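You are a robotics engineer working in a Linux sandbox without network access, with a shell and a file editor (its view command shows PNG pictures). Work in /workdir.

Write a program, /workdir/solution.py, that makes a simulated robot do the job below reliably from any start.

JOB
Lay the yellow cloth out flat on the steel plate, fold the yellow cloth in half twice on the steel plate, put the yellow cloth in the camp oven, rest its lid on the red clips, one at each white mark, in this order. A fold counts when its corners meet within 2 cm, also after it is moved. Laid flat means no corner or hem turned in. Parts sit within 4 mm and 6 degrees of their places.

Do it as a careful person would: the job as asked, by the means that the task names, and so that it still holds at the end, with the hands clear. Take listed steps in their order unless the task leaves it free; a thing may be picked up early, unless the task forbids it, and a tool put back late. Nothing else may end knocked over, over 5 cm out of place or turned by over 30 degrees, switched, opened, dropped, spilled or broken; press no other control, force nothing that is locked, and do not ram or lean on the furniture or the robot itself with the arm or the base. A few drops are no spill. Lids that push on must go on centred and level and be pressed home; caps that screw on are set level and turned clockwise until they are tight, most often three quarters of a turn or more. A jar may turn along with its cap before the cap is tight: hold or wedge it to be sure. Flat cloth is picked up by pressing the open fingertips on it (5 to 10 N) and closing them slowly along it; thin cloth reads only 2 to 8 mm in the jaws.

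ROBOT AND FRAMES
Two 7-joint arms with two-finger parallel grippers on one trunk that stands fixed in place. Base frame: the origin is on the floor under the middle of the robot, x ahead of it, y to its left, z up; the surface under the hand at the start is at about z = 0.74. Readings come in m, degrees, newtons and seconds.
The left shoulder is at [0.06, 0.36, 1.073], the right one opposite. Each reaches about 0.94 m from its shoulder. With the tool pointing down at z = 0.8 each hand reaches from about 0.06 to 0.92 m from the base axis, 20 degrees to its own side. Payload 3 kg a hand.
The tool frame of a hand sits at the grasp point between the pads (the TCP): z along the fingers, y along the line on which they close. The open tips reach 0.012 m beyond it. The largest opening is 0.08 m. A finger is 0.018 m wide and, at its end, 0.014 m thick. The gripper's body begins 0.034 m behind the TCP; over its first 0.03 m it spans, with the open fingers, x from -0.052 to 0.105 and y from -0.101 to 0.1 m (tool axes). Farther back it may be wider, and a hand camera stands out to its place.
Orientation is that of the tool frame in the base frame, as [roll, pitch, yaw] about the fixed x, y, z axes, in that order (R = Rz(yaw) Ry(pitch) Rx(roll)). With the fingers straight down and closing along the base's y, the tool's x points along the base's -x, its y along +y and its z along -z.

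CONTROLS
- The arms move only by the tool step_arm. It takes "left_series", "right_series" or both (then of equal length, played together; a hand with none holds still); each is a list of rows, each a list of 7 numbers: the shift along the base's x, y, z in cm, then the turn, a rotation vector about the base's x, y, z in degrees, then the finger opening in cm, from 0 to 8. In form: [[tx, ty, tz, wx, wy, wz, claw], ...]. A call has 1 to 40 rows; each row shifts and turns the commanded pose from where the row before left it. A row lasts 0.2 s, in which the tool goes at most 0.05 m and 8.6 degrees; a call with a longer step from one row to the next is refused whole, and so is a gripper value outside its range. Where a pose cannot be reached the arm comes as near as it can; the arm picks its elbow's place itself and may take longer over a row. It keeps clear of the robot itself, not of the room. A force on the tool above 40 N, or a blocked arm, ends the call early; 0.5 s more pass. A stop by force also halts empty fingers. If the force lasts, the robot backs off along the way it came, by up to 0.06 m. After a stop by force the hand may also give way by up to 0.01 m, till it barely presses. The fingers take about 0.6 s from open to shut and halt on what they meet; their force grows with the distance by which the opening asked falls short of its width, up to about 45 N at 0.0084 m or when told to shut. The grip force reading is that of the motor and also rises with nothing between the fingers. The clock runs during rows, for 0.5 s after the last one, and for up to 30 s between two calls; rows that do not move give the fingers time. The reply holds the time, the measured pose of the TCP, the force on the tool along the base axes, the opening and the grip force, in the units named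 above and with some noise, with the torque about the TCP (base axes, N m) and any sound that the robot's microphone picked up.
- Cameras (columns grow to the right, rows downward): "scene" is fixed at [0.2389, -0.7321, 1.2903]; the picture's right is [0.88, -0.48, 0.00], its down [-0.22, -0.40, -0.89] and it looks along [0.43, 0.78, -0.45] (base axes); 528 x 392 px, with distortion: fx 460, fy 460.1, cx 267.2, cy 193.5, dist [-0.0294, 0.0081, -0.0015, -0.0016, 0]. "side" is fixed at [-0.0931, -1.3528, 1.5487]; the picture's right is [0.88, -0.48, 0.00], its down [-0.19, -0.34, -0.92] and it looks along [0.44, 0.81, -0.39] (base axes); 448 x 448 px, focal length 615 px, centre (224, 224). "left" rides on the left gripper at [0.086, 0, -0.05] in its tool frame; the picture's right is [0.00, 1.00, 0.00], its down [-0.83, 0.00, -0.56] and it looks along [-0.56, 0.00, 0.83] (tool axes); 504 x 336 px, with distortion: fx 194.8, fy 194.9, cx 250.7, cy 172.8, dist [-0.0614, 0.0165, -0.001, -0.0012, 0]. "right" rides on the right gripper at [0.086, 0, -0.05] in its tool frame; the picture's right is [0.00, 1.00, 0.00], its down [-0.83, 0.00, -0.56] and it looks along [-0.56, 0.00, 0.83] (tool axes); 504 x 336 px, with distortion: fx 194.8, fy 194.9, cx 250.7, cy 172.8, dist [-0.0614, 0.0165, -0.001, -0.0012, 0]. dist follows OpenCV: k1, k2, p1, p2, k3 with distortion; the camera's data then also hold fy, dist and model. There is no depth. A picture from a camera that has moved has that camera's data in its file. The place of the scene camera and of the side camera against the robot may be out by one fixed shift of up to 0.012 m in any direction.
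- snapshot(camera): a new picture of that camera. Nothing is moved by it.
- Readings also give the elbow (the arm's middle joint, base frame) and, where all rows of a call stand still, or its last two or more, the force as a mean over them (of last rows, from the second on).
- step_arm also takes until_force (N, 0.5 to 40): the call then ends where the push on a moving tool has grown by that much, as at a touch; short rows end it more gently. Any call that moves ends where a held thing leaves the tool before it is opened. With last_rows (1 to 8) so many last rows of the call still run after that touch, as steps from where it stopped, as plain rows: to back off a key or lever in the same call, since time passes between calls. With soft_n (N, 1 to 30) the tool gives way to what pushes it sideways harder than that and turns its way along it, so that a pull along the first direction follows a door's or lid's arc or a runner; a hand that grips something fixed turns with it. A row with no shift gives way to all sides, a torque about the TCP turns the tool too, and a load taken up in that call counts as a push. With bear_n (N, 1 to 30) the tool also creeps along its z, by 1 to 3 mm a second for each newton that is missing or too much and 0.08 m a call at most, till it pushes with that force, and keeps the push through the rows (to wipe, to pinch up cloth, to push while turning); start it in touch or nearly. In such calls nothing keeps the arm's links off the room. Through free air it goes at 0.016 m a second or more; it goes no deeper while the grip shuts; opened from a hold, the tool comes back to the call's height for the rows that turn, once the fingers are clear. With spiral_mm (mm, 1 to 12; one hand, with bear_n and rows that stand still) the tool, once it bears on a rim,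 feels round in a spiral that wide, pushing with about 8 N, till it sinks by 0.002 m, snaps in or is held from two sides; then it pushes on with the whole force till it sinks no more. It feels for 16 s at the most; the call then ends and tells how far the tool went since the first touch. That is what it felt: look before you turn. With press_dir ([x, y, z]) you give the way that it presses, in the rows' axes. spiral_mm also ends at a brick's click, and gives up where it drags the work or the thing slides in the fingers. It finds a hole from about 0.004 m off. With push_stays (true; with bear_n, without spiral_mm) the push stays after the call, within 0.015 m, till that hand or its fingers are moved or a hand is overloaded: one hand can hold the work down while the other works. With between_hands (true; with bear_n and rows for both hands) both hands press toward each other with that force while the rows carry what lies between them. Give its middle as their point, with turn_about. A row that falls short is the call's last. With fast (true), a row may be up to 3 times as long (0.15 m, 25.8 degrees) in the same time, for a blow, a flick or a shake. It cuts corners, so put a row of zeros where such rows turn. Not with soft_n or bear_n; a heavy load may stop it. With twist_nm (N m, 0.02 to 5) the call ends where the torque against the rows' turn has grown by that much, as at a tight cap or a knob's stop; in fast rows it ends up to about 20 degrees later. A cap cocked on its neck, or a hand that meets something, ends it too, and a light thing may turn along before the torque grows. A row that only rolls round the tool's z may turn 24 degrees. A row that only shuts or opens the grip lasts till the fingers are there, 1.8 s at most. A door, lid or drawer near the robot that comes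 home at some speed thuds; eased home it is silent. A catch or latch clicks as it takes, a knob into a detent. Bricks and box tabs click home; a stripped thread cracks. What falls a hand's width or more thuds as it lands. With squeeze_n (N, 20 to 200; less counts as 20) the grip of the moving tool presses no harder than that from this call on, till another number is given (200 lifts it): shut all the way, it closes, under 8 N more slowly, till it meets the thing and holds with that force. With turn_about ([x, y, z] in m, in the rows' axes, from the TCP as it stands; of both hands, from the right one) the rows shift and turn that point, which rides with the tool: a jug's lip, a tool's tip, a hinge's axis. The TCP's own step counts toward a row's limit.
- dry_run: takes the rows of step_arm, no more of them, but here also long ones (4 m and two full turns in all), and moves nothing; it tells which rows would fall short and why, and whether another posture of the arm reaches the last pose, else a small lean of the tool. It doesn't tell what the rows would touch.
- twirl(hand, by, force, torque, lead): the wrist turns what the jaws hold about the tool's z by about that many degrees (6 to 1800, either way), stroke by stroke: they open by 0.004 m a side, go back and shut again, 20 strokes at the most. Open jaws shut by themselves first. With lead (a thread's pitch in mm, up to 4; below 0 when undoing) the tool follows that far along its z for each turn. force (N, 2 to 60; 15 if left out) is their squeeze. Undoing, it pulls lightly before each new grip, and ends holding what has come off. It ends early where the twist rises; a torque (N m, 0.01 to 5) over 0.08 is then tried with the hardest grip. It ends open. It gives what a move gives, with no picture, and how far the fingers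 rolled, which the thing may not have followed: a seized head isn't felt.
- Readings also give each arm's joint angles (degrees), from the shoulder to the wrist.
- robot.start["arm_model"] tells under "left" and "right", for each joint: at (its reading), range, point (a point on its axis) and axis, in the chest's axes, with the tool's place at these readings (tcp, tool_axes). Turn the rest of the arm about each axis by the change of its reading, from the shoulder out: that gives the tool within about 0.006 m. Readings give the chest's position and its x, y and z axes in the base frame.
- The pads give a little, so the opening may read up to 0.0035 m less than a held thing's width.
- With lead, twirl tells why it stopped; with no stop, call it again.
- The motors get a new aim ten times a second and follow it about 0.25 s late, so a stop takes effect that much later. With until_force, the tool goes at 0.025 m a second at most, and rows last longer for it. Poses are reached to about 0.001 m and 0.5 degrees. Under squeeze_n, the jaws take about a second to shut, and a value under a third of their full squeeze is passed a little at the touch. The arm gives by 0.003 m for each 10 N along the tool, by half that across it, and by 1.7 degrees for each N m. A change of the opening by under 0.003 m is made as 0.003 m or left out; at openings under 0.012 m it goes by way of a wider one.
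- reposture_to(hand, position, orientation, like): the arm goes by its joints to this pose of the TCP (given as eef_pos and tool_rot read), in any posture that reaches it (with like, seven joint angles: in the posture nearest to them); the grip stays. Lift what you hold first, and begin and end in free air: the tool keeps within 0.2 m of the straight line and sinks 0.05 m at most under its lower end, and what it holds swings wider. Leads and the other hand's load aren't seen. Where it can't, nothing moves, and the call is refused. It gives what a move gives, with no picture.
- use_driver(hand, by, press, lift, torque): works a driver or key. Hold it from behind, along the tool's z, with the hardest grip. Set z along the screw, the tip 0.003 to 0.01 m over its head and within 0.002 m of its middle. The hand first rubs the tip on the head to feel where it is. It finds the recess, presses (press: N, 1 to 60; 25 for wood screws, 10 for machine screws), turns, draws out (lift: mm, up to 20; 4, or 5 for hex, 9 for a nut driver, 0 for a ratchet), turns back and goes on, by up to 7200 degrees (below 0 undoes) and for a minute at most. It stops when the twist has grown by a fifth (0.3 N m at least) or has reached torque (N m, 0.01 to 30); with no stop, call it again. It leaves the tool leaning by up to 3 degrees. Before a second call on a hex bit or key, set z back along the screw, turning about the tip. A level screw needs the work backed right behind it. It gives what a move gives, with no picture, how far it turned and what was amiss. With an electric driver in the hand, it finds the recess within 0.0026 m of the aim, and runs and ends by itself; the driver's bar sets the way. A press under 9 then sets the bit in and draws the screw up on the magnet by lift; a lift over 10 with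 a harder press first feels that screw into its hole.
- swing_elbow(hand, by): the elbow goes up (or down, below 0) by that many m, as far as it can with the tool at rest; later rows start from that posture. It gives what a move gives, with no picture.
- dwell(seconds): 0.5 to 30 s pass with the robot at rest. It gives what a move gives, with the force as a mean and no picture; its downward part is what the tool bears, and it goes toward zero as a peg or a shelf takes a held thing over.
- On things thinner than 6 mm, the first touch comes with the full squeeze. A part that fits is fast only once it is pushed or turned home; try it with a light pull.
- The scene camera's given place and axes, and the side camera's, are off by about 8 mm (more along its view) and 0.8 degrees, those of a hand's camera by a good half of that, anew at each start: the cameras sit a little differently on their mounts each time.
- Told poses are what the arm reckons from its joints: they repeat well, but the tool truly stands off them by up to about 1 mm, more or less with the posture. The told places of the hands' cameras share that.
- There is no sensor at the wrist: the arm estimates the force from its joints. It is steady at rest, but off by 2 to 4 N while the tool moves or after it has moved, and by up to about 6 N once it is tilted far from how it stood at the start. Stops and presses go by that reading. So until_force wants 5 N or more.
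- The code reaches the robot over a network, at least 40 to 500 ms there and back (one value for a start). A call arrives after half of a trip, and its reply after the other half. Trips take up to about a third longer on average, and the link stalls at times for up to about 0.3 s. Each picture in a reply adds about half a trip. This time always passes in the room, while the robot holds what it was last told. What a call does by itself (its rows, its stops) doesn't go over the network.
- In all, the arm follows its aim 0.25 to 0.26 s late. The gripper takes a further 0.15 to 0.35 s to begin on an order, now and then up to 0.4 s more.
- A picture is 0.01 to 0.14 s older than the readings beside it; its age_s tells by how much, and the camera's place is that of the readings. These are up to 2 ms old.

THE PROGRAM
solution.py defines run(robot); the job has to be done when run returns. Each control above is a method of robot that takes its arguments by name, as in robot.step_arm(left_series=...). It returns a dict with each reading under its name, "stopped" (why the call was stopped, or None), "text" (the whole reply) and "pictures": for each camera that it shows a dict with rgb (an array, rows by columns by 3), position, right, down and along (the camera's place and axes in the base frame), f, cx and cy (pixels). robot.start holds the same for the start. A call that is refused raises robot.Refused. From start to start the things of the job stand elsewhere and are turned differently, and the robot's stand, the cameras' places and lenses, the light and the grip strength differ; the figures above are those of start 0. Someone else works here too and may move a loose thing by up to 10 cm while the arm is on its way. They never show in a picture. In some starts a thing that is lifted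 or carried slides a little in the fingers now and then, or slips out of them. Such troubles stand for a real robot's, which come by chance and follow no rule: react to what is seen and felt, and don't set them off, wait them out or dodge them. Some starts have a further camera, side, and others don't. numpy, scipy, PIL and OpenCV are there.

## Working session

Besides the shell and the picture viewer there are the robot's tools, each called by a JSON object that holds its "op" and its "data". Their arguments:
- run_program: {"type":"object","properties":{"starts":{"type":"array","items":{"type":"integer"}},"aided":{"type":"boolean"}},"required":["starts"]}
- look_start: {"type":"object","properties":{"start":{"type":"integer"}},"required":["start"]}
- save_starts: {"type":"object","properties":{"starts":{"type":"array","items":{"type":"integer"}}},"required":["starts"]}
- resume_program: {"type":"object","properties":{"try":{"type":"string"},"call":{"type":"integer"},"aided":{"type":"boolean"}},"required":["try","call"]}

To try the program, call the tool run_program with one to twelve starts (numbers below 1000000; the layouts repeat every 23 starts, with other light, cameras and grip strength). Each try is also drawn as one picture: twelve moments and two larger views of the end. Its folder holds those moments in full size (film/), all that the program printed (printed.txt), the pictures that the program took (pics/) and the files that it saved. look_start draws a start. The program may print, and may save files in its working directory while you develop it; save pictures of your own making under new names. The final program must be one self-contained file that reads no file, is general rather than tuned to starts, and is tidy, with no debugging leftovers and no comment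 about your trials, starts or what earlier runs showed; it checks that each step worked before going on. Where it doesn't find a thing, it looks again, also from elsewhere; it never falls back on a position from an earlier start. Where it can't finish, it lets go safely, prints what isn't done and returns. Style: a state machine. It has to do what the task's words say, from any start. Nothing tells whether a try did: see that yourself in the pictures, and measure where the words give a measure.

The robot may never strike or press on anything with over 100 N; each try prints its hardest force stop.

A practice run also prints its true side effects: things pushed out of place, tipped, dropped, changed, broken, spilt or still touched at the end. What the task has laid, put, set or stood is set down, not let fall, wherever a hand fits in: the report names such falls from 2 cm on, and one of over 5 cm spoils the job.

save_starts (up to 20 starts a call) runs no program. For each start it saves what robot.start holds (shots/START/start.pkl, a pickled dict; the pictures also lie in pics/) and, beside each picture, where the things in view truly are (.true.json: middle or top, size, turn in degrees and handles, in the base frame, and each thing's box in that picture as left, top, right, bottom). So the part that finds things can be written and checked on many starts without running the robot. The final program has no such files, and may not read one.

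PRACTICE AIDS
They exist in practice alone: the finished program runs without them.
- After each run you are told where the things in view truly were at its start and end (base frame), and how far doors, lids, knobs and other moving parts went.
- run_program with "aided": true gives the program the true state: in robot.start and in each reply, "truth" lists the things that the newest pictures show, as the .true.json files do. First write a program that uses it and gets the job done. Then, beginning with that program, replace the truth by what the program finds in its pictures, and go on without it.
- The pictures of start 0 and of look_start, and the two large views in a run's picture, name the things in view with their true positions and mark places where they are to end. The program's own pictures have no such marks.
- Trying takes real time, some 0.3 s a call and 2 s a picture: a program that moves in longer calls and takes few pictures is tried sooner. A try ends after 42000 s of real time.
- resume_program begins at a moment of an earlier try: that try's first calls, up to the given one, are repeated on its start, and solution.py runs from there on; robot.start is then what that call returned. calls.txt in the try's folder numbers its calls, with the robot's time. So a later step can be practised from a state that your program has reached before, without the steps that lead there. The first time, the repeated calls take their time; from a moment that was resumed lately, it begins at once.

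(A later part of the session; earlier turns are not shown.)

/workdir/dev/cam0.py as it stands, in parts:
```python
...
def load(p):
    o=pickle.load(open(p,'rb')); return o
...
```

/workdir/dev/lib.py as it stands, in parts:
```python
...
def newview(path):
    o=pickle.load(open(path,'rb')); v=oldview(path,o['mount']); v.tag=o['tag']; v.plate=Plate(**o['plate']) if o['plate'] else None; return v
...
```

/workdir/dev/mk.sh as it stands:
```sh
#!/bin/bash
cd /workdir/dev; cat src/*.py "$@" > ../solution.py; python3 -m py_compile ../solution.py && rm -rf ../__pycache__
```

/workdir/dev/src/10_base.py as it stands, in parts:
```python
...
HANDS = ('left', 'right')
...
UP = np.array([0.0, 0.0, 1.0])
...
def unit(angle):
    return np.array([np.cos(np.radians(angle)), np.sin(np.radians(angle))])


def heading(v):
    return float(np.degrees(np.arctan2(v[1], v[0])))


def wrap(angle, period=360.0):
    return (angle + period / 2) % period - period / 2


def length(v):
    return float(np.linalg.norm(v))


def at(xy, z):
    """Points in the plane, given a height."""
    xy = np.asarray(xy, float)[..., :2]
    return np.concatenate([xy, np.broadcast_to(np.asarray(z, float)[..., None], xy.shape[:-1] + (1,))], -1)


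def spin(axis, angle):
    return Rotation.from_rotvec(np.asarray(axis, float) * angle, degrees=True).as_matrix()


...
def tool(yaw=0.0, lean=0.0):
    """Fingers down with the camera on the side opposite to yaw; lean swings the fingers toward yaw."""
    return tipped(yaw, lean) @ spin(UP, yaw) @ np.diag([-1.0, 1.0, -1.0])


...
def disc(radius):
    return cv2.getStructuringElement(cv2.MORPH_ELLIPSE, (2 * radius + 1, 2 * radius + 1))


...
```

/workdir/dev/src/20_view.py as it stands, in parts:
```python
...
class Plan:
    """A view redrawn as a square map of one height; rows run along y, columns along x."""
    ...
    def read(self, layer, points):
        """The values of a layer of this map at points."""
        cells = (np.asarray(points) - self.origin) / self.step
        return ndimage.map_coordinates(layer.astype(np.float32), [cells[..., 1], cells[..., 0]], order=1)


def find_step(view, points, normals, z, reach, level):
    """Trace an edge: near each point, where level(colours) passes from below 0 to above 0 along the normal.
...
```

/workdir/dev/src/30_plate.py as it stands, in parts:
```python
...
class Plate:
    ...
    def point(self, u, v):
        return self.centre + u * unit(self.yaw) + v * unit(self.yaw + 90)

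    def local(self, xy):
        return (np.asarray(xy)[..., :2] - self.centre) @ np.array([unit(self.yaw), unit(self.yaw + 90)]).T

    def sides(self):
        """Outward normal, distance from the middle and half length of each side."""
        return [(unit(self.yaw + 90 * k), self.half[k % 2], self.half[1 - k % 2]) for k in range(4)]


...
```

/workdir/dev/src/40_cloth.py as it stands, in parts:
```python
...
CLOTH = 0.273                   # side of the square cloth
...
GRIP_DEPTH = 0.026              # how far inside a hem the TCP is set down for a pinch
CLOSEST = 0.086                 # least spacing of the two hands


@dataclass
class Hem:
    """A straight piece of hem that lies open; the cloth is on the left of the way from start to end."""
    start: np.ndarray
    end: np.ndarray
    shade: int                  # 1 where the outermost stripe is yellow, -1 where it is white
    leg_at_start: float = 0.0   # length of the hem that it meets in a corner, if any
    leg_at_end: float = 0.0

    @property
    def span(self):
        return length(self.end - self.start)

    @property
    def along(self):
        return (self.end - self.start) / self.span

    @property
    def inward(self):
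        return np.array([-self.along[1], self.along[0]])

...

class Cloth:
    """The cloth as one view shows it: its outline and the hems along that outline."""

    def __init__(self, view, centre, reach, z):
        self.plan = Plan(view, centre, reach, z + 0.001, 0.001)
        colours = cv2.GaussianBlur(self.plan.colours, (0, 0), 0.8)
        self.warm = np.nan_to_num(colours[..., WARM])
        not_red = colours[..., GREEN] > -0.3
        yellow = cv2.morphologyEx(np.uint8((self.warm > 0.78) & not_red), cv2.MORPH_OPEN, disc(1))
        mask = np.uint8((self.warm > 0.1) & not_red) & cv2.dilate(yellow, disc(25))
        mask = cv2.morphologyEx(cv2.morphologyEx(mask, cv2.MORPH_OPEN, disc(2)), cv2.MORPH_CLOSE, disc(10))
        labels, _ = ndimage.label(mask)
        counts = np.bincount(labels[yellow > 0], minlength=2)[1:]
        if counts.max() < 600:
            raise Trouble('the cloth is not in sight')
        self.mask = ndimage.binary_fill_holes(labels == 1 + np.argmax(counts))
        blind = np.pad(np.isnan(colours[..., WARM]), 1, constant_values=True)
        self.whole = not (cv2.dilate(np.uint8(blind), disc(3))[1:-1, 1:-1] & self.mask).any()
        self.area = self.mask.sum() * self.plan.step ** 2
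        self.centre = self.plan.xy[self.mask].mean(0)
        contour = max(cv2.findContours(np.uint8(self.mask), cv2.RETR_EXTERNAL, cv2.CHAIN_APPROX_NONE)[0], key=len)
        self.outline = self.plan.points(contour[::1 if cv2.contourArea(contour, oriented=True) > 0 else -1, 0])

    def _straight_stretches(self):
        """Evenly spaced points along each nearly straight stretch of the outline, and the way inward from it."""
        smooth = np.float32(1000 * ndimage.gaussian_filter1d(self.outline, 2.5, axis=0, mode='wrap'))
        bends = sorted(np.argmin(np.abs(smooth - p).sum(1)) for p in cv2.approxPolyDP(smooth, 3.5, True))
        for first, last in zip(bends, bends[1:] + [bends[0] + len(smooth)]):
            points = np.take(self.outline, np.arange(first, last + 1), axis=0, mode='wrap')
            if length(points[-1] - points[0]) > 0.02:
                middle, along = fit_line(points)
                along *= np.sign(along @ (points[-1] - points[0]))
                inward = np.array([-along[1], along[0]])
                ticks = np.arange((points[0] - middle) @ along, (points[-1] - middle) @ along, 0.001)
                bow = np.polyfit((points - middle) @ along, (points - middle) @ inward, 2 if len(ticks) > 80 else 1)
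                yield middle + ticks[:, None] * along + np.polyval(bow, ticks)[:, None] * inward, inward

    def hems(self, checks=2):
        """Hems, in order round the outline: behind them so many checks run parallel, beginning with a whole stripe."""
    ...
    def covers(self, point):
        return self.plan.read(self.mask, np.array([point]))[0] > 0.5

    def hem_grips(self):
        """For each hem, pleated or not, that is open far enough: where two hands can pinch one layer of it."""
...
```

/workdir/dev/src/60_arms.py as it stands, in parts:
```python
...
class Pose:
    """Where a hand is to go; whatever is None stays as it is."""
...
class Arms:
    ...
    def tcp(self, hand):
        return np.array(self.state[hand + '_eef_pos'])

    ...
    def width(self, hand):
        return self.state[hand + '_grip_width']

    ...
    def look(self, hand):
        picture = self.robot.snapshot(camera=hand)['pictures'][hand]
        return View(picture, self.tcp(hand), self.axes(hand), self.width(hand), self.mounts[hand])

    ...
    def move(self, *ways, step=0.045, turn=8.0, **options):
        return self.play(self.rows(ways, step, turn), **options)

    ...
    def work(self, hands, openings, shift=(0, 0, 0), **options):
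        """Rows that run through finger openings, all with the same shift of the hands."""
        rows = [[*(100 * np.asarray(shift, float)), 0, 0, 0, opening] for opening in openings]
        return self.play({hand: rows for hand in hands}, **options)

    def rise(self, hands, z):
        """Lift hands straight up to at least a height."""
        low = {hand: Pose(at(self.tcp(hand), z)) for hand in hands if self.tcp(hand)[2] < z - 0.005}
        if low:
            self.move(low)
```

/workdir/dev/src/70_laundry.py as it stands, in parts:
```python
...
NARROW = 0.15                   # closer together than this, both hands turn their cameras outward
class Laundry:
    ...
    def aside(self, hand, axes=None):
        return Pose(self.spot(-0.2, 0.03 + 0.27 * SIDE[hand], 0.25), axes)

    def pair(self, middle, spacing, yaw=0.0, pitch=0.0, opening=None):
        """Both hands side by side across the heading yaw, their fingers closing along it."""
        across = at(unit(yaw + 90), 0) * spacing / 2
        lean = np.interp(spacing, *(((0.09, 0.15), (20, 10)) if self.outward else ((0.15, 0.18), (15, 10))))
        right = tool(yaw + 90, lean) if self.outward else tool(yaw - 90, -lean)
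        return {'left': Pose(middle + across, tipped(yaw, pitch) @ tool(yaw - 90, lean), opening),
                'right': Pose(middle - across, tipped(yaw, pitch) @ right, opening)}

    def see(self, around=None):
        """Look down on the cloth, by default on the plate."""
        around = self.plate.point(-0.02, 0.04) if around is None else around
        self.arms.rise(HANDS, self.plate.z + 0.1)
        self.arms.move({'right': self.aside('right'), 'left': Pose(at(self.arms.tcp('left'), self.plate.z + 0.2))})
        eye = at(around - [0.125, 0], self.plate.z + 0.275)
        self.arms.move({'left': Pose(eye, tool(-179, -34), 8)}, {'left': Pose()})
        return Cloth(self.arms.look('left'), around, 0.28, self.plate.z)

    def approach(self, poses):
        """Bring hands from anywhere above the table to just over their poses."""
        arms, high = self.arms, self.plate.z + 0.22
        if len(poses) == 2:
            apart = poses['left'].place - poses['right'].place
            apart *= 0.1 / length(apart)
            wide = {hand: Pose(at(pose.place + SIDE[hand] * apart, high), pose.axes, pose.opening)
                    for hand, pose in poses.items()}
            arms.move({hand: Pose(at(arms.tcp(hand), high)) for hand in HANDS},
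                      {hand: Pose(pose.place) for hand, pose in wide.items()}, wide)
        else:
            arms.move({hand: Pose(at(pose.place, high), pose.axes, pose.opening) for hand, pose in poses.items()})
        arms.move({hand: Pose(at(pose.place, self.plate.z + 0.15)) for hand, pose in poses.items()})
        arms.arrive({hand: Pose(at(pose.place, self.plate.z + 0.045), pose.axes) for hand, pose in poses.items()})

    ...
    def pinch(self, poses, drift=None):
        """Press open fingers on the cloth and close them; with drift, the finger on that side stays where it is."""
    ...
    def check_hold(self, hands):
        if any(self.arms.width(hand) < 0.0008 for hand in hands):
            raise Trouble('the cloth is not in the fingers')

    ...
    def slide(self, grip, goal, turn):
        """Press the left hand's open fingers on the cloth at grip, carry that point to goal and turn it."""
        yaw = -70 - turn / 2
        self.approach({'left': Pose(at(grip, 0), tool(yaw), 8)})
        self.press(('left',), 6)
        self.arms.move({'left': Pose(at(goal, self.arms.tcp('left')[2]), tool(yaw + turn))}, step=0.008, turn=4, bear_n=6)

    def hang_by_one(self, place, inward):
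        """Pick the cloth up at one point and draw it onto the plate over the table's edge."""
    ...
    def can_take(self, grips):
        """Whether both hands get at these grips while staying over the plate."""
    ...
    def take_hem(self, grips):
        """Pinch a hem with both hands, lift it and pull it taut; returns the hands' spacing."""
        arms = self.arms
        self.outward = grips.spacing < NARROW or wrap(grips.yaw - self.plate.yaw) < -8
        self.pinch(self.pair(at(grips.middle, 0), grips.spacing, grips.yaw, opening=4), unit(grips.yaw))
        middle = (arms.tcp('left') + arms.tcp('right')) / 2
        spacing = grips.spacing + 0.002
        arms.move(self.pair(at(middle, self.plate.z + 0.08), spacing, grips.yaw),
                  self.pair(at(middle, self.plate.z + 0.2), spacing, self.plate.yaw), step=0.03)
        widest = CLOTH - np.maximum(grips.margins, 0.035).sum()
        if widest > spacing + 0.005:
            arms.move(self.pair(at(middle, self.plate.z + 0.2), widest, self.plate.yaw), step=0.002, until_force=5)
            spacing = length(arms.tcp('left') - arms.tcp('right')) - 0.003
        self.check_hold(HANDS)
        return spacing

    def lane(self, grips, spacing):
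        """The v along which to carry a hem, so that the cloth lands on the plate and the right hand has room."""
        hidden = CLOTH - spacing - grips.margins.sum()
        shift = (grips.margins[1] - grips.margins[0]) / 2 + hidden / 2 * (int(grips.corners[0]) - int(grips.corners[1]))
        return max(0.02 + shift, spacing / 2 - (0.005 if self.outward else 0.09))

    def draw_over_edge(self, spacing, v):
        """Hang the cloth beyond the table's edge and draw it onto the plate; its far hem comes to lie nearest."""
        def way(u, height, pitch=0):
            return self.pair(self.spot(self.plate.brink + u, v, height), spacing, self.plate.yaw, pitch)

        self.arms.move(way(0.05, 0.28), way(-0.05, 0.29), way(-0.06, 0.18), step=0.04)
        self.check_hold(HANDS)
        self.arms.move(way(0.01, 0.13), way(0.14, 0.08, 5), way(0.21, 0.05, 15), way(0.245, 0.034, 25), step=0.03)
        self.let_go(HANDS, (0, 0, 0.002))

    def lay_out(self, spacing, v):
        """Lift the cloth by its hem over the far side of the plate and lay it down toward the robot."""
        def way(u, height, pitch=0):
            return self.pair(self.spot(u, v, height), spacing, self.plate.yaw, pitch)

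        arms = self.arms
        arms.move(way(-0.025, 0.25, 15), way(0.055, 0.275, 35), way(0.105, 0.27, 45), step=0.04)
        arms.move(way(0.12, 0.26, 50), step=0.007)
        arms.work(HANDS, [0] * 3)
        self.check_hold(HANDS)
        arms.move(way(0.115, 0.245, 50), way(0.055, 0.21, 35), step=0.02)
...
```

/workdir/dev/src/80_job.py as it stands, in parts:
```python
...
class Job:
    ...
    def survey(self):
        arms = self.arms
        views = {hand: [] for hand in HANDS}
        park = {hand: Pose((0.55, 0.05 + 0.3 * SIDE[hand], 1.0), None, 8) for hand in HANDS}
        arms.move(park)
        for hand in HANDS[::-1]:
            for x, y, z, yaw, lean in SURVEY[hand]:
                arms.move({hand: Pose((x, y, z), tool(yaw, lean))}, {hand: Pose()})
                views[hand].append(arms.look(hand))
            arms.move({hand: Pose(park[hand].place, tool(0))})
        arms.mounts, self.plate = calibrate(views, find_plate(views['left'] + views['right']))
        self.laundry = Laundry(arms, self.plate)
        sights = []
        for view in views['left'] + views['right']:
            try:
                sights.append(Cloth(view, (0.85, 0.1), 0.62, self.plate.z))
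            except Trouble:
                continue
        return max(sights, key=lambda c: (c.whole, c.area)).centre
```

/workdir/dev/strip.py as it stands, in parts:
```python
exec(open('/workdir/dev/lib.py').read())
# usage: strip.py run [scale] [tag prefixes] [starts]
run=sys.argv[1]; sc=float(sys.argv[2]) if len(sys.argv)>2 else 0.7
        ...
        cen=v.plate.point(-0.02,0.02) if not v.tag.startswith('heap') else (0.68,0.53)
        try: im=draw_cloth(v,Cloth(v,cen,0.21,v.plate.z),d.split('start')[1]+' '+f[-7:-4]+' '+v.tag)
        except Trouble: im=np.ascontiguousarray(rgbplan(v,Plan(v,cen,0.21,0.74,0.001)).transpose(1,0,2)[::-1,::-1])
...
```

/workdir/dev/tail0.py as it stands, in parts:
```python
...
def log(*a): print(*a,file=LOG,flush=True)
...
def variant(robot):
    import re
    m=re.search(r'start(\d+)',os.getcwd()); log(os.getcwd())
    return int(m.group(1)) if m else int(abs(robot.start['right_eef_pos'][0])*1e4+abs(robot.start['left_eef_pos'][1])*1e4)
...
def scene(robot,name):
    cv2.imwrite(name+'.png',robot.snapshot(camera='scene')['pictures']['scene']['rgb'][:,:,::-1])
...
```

```bash
cd /workdir/dev; python3 - <<'E'
import re
p='src/40_cloth.py'; s=open(p).read()
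s=s.replace('''class Cloth:
    """The cloth as one view shows it: its outline and the hems along that outline."""

    def __init__(self, view, centre, reach, z):
        self.plan = Plan(view, centre, reach, z + 0.001, 0.001)
''','''@dataclass
class Box:
    """The rectangle that the outline follows; sides and corners count from the far one, leftward."""
    centre: np.ndarray
    yaw: float
    size: np.ndarray            # along yaw and across it
    side_gaps: np.ndarray       # how far the outline strays from each side
    corner_gaps: np.ndarray     # how far it keeps from each corner

    def corner(self, k):
        signs = np.array([(1, 1), (-1, 1), (-1, -1), (1, -1)][k])
        return self.centre + (signs * self.size / 2) @ np.array([unit(self.yaw), unit(self.yaw + 90)])


class Cloth:
    """The cloth as one view shows it: its outline and the hems along that outline."""

    def __init__(self, view, centre, reach, plate, z=None):
        self.plan = Plan(view, centre, reach, (z or plate.z) + 0.001, 0.001)
''')
s=s.replace('''        mask = np.uint8((self.warm > 0.1) & not_red) & cv2.dilate(yellow, disc(25))
''','''        on_table = plate.local(self.plan.xy)[..., 0] > plate.brink + 0.007
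        mask = np.uint8((self.warm > 0.1) & not_red & on_table) & cv2.dilate(yellow, disc(25))
''')
s=s.replace('''    def _straight_stretches(self):''','''    def box(self):
        (x, y), size, yaw = cv2.minAreaRect(np.float32(1000 * self.outline))
        size = np.array(size[::1 if abs(wrap(yaw, 180)) <= 45 else -1]) / 1000
        centre, yaw = np.array([x, y]) / 1000, wrap(yaw, 90)
        for _ in range(3):
            offsets, slopes, gaps = [], [], []
            for k in range(4):
                out, along = ((self.outline - centre) @ unit(yaw + 90 * (k + j)) for j in (0, 1))
                side = (out > 0) & (np.abs(along) < size[1 - k % 2] / 2 - 0.022)
                if side.sum() < 10:
                    return Box(centre, yaw, size, np.ones(4), np.ones(4))
                out, along = out[side], along[side]
                offsets.append(np.percentile(out, 65))
                gaps.append(np.abs(out - offsets[-1]).max())
                slopes.append((np.polyfit(along, out, 1)[0], np.ptp(along) ** 2 / (np.std(out) + 0.001)))
            offsets, slopes = np.array(offsets), np.array(slopes)
            centre = centre + (offsets[:2] - offsets[2:]) / 2 @ np.array([unit(yaw), unit(yaw + 90)])
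            size = offsets[:2] + offsets[2:]
            yaw -= np.degrees(np.average(slopes[:, 0], weights=slopes[:, 1]))
        box = Box(centre, yaw, size - 2 * BLUR, np.array(gaps), None)
        box.corner_gaps = np.array([0 if self.covers(box.corner(k)) else np.linalg.norm(self.outline - box.corner(k), axis=1).min()
                                    for k in range(4)])
        return box

    def _straight_stretches(self):''')
s=s.replace('''CLOSEST = 0.086 ''','''BLUR = 0.0015                   # how far the outline seen lies outside the true one
CLOSEST = 0.086 ''')
open(p,'w').write(s)
for p in ['src/70_laundry.py','src/80_job.py']:
    s=open(p).read(); s=s.replace("0.28, self.plate.z)","0.28, self.plate)").replace("0.62, self.plate.z)","0.62, self.plate)"); open(p,'w').write(s)
s=open('strip.py').read(); s=s.replace("Cloth(v,cen,0.21,v.plate.z)","Cloth(v,cen,0.21,v.plate)"); open('strip.py','w').write(s)
E
cat > /tmp/z.py <<'E'
exec(open('/workdir/dev/lib.py').read())
np.set_printoptions(precision=0,suppress=True)
for s,n in [(0,12),(2,12),(7,14),(7,15),(7,16),(8,15),(10,13),(11,14),(5,13),(4,13),(6,13),(11,15),(11,16),(11,17),(3,16),(1,15),(0,11)]:
    v=newview('/workdir/runs/028_start%d/v%03d.pkl'%(s,n)); c=Cloth(v,v.plate.point(-0.02,0.04),0.28,v.plate); b=c.box()
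    t=[t for t in v.truth if t['name']=='yellow cloth'][0]; T=np.array(t['own_corners'])[:,:2]
    print(s,n,'%.2f'%(c.area/CLOTH**2),t['lies_open'],'yaw %.0f'%b.yaw,b.size*1000,b.side_gaps*1000,b.corner_gaps*1000,'true',np.array([1000*np.linalg.norm(T-b.corner(k),axis=1).min() for k in range(4)]),(b.centre-T.mean(0))*1000)
E
python3 /tmp/z.py
```

```text
0 12 1.02 0.95 yaw -0 [273. 277.] [ 2.  4. 18.  2.] [2. 7. 2. 1.] true [ 2. 16.  8.  4.] [2. 3.]
2 12 1.03 0.98 yaw -2 [277. 275.] [ 4. 20. 21.  3.] [ 4. 26.  0.  5.] true [ 4. 36.  4.  5.] [-7.  3.]
7 14 0.99 0.91 yaw -0 [257. 278.] [ 2.  3. 18.  3.] [0. 1. 3. 2.] true [ 8. 20. 19.  1.] [ 1. -0.]
7 15 0.98 0.9 yaw 24 [279. 258.] [10. 13.  4.  3.] [4. 0. 3. 1.] true [31. 11.  2.  9.] [2. 3.]
7 16 0.96 0.91 yaw 0 [258. 277.] [  3. 140.  26. 139.] [2. 5. 4. 0.] true [ 5. 24. 22.  8.] [11.  1.]
8 15 0.95 0.87 yaw -1 [253. 276.] [ 3.  3. 14. 11.] [ 2.  0. 18.  1.] true [ 4. 25. 52.  2.] [ 6. -8.]
10 13 0.95 0.87 yaw 1 [254. 275.] [ 3.  3. 17. 18.] [ 2.  0. 24.  2.] true [ 4. 21. 56.  3.] [  8. -11.]
11 14 0.99 0.93 yaw 0 [264. 278.] [ 3.  3. 21.  3.] [3. 5. 3. 2.] true [ 5. 17. 16.  1.] [7. 3.]
5 13 1.05 0.98 yaw 6 [279. 278.] [ 3.  3. 14.  7.] [3. 2. 9. 2.] true [ 6.  2. 10.  5.] [ 2. -1.]
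4 13 1.06 0.98 yaw 0 [278. 276.] [4. 4. 3. 2.] [0. 0. 1. 0.] true [6. 4. 3. 4.] [2. 1.]
6 13 1.07 0.99 yaw 2 [280. 279.] [6. 3. 3. 3.] [5. 1. 3. 4.] true [7. 3. 5. 9.] [3. 0.]
11 15 1.04 0.98 yaw 28 [277. 276.] [3. 3. 3. 4.] [4. 1. 4. 4.] true [6. 4. 2. 6.] [2. 2.]
11 16 1.04 0.98 yaw 10 [279. 274.] [3. 3. 3. 4.] [4. 1. 3. 5.] true [6. 3. 1. 7.] [2. 2.]
11 17 1.05 0.99 yaw 3 [279. 276.] [3. 2. 4. 5.] [2. 1. 3. 2.] true [6. 6. 3. 5.] [3. 2.]
3 16 0.88 0.83 yaw 7 [237. 277.] [ 6. 40. 25.  6.] [ 4. 25.  7.  0.] true [ 8. 33. 41.  2.] [ -0. -11.]
1 15 0.91 0.85 yaw 5 [272. 259.] [  5.  22. 109.  33.] [ 4. 29. 28.  8.] true [ 5. 43. 31. 21.] [5. 7.]
0 11 0.76 0.69 yaw 5 [254. 235.] [111.  66.   3.   2.] [66.  0.  1.  0.] true [184.  12.   3.  27.] [22. 45.]
```

```bash
cd /workdir/dev; cat > /tmp/z.py <<'E'
exec(open('/workdir/dev/lib.py').read())
np.set_printoptions(precision=1,suppress=True)
for s,n in [(0,12),(2,12),(4,13),(6,13),(11,17),(5,13),(7,14),(8,15)]:
    v=newview('/workdir/runs/028_start%d/v%03d.pkl'%(s,n)); p=v.plate; out=[]
    for k,(normal,distance,half) in enumerate(p.sides()):
        along=np.linspace(-0.9,0.9,30)[:,None]*half*np.array([-normal[1],normal[0]])
        f,_=find_step(v,p.centre+normal*distance+along,normal,p.z,0.005,greenness)
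        out.append(1000*np.median((f-p.centre)@normal-distance) if len(f)>3 else np.nan)
    t=[t for t in v.truth if t['name']=='steel plate']; 
    c=Cloth(v,v.plate.point(-0.02,0.04),0.28,v.plate); T=np.array([t for t in v.truth if t['name']=='yellow cloth'][0]['own_corners'])[:,:2]
    e=[ (1000*np.mean([((h.start+h.end)/2-q)@-h.inward for q in sorted(T,key=lambda q:abs((q-h.start)@h.inward))[:2]]).round(4),round(heading(-h.inward)),h.shade) for h in c.hems() if h.span>0.2]
    print(s,n,p.centre*1000,p.half*1000,round(p.z,4),np.array(out),v.place*1000,[('%.1f'%a,b,c) for a,b,c in e])
E
python3 /tmp/z.py
```

```text
0 12 [764.5  84.6] [185.4 185.5] 0.7419 [-0.7  0.2 -0.6 -0.7] [ 663.6  125.7 1105.2] [('0.1', 0, -1), ('7.0', 90, -1), ('1.2', -92, 1)]
2 12 [763.6  86.9] [184.3 184.4] 0.7409 [ 0.2 -0.3 -0.6  0.4] [ 669.5  122.9 1112.7] [('0.1', -3, -1), ('7.5', 88, -1), ('-2.2', -91, 1)]
4 13 [764.6  85.3] [185.1 185.1] 0.7378 [ 1.7 -0.6 -0.7  0.9] [ 662.6  123.2 1107.1] [('4.5', 0, -1), ('3.1', 90, -1), ('0.5', -180, 1), ('1.4', -90, 1)]
6 13 [764.7  85.4] [186.1 185.9] 0.74 [ 0.7  1.2 -1.7 -1.3] [ 665.1  126.4 1105.9] [('2.7', 2, -1), ('3.0', 92, -1), ('0.0', -178, 1), ('-2.0', -88, 1)]
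11 17 [764.2  85.2] [185.4 185.5] 0.7412 [ 0.2 -0.3 -0.8 -0.3] [ 662.2  122.4 1114. ] [('-1.2', 3, 1), ('1.5', 93, 1), ('1.3', -176, -1), ('-1.3', -88, -1)]
5 13 [764.7  85.2] [185.4 185.4] 0.7425 [-1.2  0.2  0.3 -1. ] [ 662.9  128.1 1112.6] [('0.4', 6, 1), ('2.8', 95, -1), ('-1.9', -87, 1)]
7 14 [764.9  84.7] [184.4 184.4] 0.7433 [-1.2 -0.8  0.8  0.2] [ 662.2  123.  1100.8] [('1.3', -1, -1), ('1.0', 90, 1), ('1.3', -92, -1)]
8 15 [764.6  85.1] [185.  184.9] 0.7401 [ 0.4  0.6 -1.2 -0.6] [ 658.5  131.5 1107.2] [('8.4', 90, 1), ('25.2', -92, -1)]
```

```bash
cd /workdir/dev; python3 - <<'E'
p='src/40_cloth.py'; s=open(p).read()
s=s.replace("BLUR = 0.0015 ","BLUR = 0.003  ")
s=s.replace('''    def corner(self, k):''','''    def fits(self, long, short, play):
        """Whether the outline is a clean rectangle with these sides."""
        return max(np.abs(np.sort(self.size) - (short, long)).max(), self.side_gaps.max(), self.corner_gaps.max()) < play

    def corner(self, k):''')
open(p,'w').write(s)
p='src/70_laundry.py'; s=open(p).read()
s=s.replace("arms, high = self.arms, self.plate.z + 0.22","arms, high = self.arms, self.plate.z + 0.18")
s=s.replace("self.plate.z + 0.15)) for hand, pose in poses.items()})","self.plate.z + 0.14)) for hand, pose in poses.items()})")
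s=s.replace("yaw = -70 - turn / 2","yaw = -15 - turn / 2")
i=s.index("        arms = self.arms\n        arms.move(way(-0.025, 0.25, 15)")
s=s[:i]+'''        arms = self.arms
        arms.move(way(-0.04, 0.25, 15), way(0.04, 0.275, 35), way(0.085, 0.27, 45), step=0.04)
        arms.move(way(0.1, 0.26, 50), step=0.007)
        arms.work(HANDS, [0] * 3)
        self.check_hold(HANDS)
        arms.move(way(0.095, 0.245, 50), way(0.035, 0.21, 35), step=0.02)
        if VAR['lay']:
            arms.move(way(-0.045, 0.13, 15), way(-0.115, 0.06), way(-0.15, 0.05), step=0.03)
            arms.move(way(-0.13, 0.019), step=0.015)
        else:
            arms.move(way(-0.045, 0.13, 15), way(-0.115, 0.05), way(-0.145, 0.019), step=0.03)
        back = at(-0.0027 * unit(self.plate.yaw), 0)
        arms.work(HANDS, [0] * 2, bear_n=3)
        arms.work(HANDS, np.arange(0.7, 4.8, 0.5), back, bear_n=3)
        if VAR['lay']:
            arms.work(HANDS, [4.7] * 3, 2 * back, bear_n=3)

    def halve(self, centre, yaw, spacing):
        """Pinch the cloth at two points of the line that halves it, and lift till its halves hang side by side."""
        self.outward = spacing < NARROW
        self.pinch(self.pair(at(centre, 0), spacing, yaw, opening=3.5))
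        self.arms.move(self.pair(at(centre, self.plate.z + 0.145), spacing, yaw), step=0.02)
        self.check_hold(HANDS)

    def lay_halves(self, centre, yaw, spacing):
        """Draw the hanging halves onto the plate, so that they come to lie round centre."""
        def way(ahead, height, pitch=0):
            return self.pair(at(centre + ahead * unit(yaw), self.plate.z + height), spacing, yaw, pitch)

        arms = self.arms
        arms.move(way(0, 0.17), step=0.03)
        if VAR['fold']:
            edge = (self.plate.brink - self.plate.local(centre)[0]) / np.cos(np.radians(yaw - self.plate.yaw))
            arms.move(way(edge - 0.055, 0.165), way(edge - 0.055, 0.06), step=0.025)
            self.check_hold(HANDS)
            arms.move(way(edge + 0.03, 0.05), way(0.03, 0.04, 5), way(0.052, 0.026, 5), step=0.02)
            arms.work(HANDS, [1, 2, 3, 3])
            arms.move(way(0.095, 0.028, 15), step=0.012)
        else:
            arms.move(way(0.11, 0.155, 30), step=0.025)
            arms.work(HANDS, [0] * 3)
            self.check_hold(HANDS)
            arms.move(way(0.1, 0.125, 30), way(0.05, 0.09, 25), way(-0.02, 0.045, 15), way(-0.052, 0.026, 12), step=0.02)
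            arms.work(HANDS, [1, 2, 3, 3])
            arms.move(way(-0.095, 0.028, 10), step=0.012)


VAR = dict(lay=0, fold=0, carry=0)
'''
open(p,'w').write(s)
E
cat > exp17.py <<'E'
def one(L,hems,d):
    h=max(hems,key=lambda h:h.span+0.2*(h.leg_at_start+h.leg_at_end>0)+max(h.leg_at_start,h.leg_at_end)*0.5)
    p=h.start+d*h.along if h.leg_at_start else h.end-d*h.along if h.leg_at_end else (h.start+h.end)/2
    L.hang_by_one(p+GRIP_DEPTH*h.inward,h.inward)
def best(L,c):
    def score(g):
        yaw=abs(wrap(g.yaw-L.plate.yaw))
        return g.worth+0.1*L.can_take(g)-0.0003*yaw
    return max(c.hem_grips(),key=score,default=None)
def flatten(job,out,rounds=9):
    L=job.laundry; pl=job.plate; last=''; home=pl.point(-0.02,0.03)
    for n in range(rounds):
        try:
            TAG[0]='flat%d'%n; c=L.see(); g=best(L,c); b=c.box(); out.append('%.2f/%.0f'%(c.area/CLOTH**2,1000*g.worth if g else 0)); log(g,b)
            flat=b.fits(CLOTH,CLOTH,0.009); turn=wrap(pl.yaw-b.yaw,90)
            if flat and length(b.centre-home)<0.02 and abs(turn)<5: return b
            if n==rounds-1: break
            if flat or (last=='lay' and c.area>0.93*CLOTH**2):
                goal=home if flat else pl.point(max(-0.02,pl.local(b.centre)[0]+0.045),0.03)
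                lead=0.025*(goal-b.centre)/length(goal-b.centre)
                L.slide(b.centre+lead,goal+spin(UP,turn)[:2,:2]@lead,turn); last='smooth'; out.append(last); continue
            if g is not None and not L.can_take(g):
                turn=wrap(pl.yaw-g.yaw-(20 if g.spacing<NARROW else 0)); 
                if g.spacing>=NARROW and abs(turn)>50: turn+=-35 if turn>0 else 15
                goal=pl.point(-0.115,0.07)
                L.slide(c.centre,goal+spin(UP,turn)[:2,:2]@(c.centre-g.middle),turn); out.append('s%.0f'%turn); continue
            if g is None:
                one(L,c.hems(1),0.04); last='one'; out.append('one'); continue
            sp=L.take_hem(g); 
            if sp>0.14 or (last=='draw' and sp>0.11): L.lay_out(sp,L.lane(g,sp)); last='lay'
            else: L.draw_over_edge(sp,L.lane(g,sp)); last='draw'
            out.append(last+'%.0f'%(sp*1000))
        except Trouble:
            log(traceback.format_exc()); out.append('TR')
            try: job.arms.work(HANDS,[2,4,5,5])
            except Trouble: pass
def true(job,name): return [t for t in job.arms.truth if t['name']==name][0]
def errs(job,n):
    try: T=np.array(true(job,'yellow cloth')['own_corners'])
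    except IndexError: return '?'
    D=np.sort(np.linalg.norm(T[:,None]-T[None],axis=2),1)
    return '[%s]'%' '.join('%.0f'%(1000*d) for d in (np.unique(D[:,1]) if n==1 else [D.max()]))
def folds(job,b,out):
    L=job.laundry; pl=job.plate; arms=job.arms
    L.halve(b.centre,b.yaw,0.2); out.append('w%.1f,%.1f'%(arms.width('left')*1000,arms.width('right')*1000))
    L.lay_halves(pl.point(-0.09,0.03),pl.yaw+8,0.2)
    TAG[0]='fold1'; b=L.see().box(); log(b); out.append('F1'+errs(job,1))
    L.halve(b.centre,b.yaw-90,CLOSEST); out.append('w%.1f,%.1f'%(arms.width('left')*1000,arms.width('right')*1000))
    L.lay_halves(pl.point(-0.095,0.055),pl.yaw-3,CLOSEST)
    TAG[0]='fold2'; b=L.see().box(); log(b); out.append('F2'+errs(job,2))
    return b
def carry(job,b,oven,out):
    L=job.laundry; pl=job.plate; arms=job.arms
    arms.move({'left':L.aside('left')})
    side=1 if VAR['fold'] else -1
    n=side*unit(b.yaw); edge=b.centre+n*b.size[0]/2
    # closing along the fold; the cloth is to trail away from the robot in the oven
    lean=20 if side>0 else 0
    L.pinch({'right':Pose(at(edge-0.014*n,0),tool(b.yaw,lean),4)}); out.append('w%.1f'%(arms.width('right')*1000))
    az=heading(oven-[0.06,-0.36])
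    def way(a,z,pitch): return {'right':Pose(at(oven+a*unit(az),z),tool(az,pitch))}
    arms.move({'right':Pose(at(arms.tcp('right'),0.9))},step=0.02)
    arms.move({'right':Pose(at(pl.point(-0.08,-0.05),0.99),tool(0,10))},way(0,0.99,20),way(0.07,0.93,30),step=0.03)
    arms.work(('right',),[0]*3); scene(arms.robot,'hang')
    arms.move(way(0.07,0.895,30),way(0.03,0.86,25),way(-0.035,0.82,10),way(-0.07,0.806,0),step=0.015)
    arms.work(('right',),[1,2,3,4,4])
    arms.rise(('right',),0.95)
    arms.move({'right':Pose(at(oven-[0.11,0],0.99),tool(179,-30),8)},{'right':Pose()})
    TAG[0]='oven'; arms.look('right'); out.append('OV'+errs(job,2))
def run(robot):
    k=variant(robot); job=Job(robot); arms=job.arms
    VAR.update(lay=(k//2)%2,fold=k%2)
    oven=np.array([t for t in robot.start['truth'] if t['name']=='camp oven'][0]['middle'][:2])
    where=job.survey(); L=job.laundry; pl=job.plate
    TAG[0]='heap'; c=L.see(where); out=[]
    try:
        one(L,c.hems(1),0.04)
        b=flatten(job,out)
        if b: carry(job,folds(job,b,out),oven,out)
    except Exception: log(traceback.format_exc()); out.append('ERR')
    print(*out)
E
./mk.sh tail0.py exp17.py; python3 -c "
import pickle;o=pickle.load(open('/workdir/runs/028_start0/v012.pkl','rb'));print(o['truth'][2:5])"
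```

```text
[{'name': 'oven', 'top': [0.825, -0.208, 0.766], 'size': [0.189, 0.189], 'yaw': -99.0}, {'name': 'camp oven', 'centre': [0.825, -0.208, 0.786], 'size': [0.26, 0.292, 0.092], 'yaw': -99.0, 'tilt': 0, 'foot_top_z': [0.74, 0.832]}, {'name': 'rim clip', 'centre': [0.591, -0.112, 0.76], 'size': [0.02, 0.013, 0.02], 'yaw': -87.0, 'tilt': 0, 'foot_top_z': [0.75, 0.77]}]
```

```bash
cd /workdir/dev; sed -i "s/\[0\]\['middle'\]/[0]['centre']/" exp17.py; ./mk.sh tail0.py exp17.py
```

```text
(no output)
```

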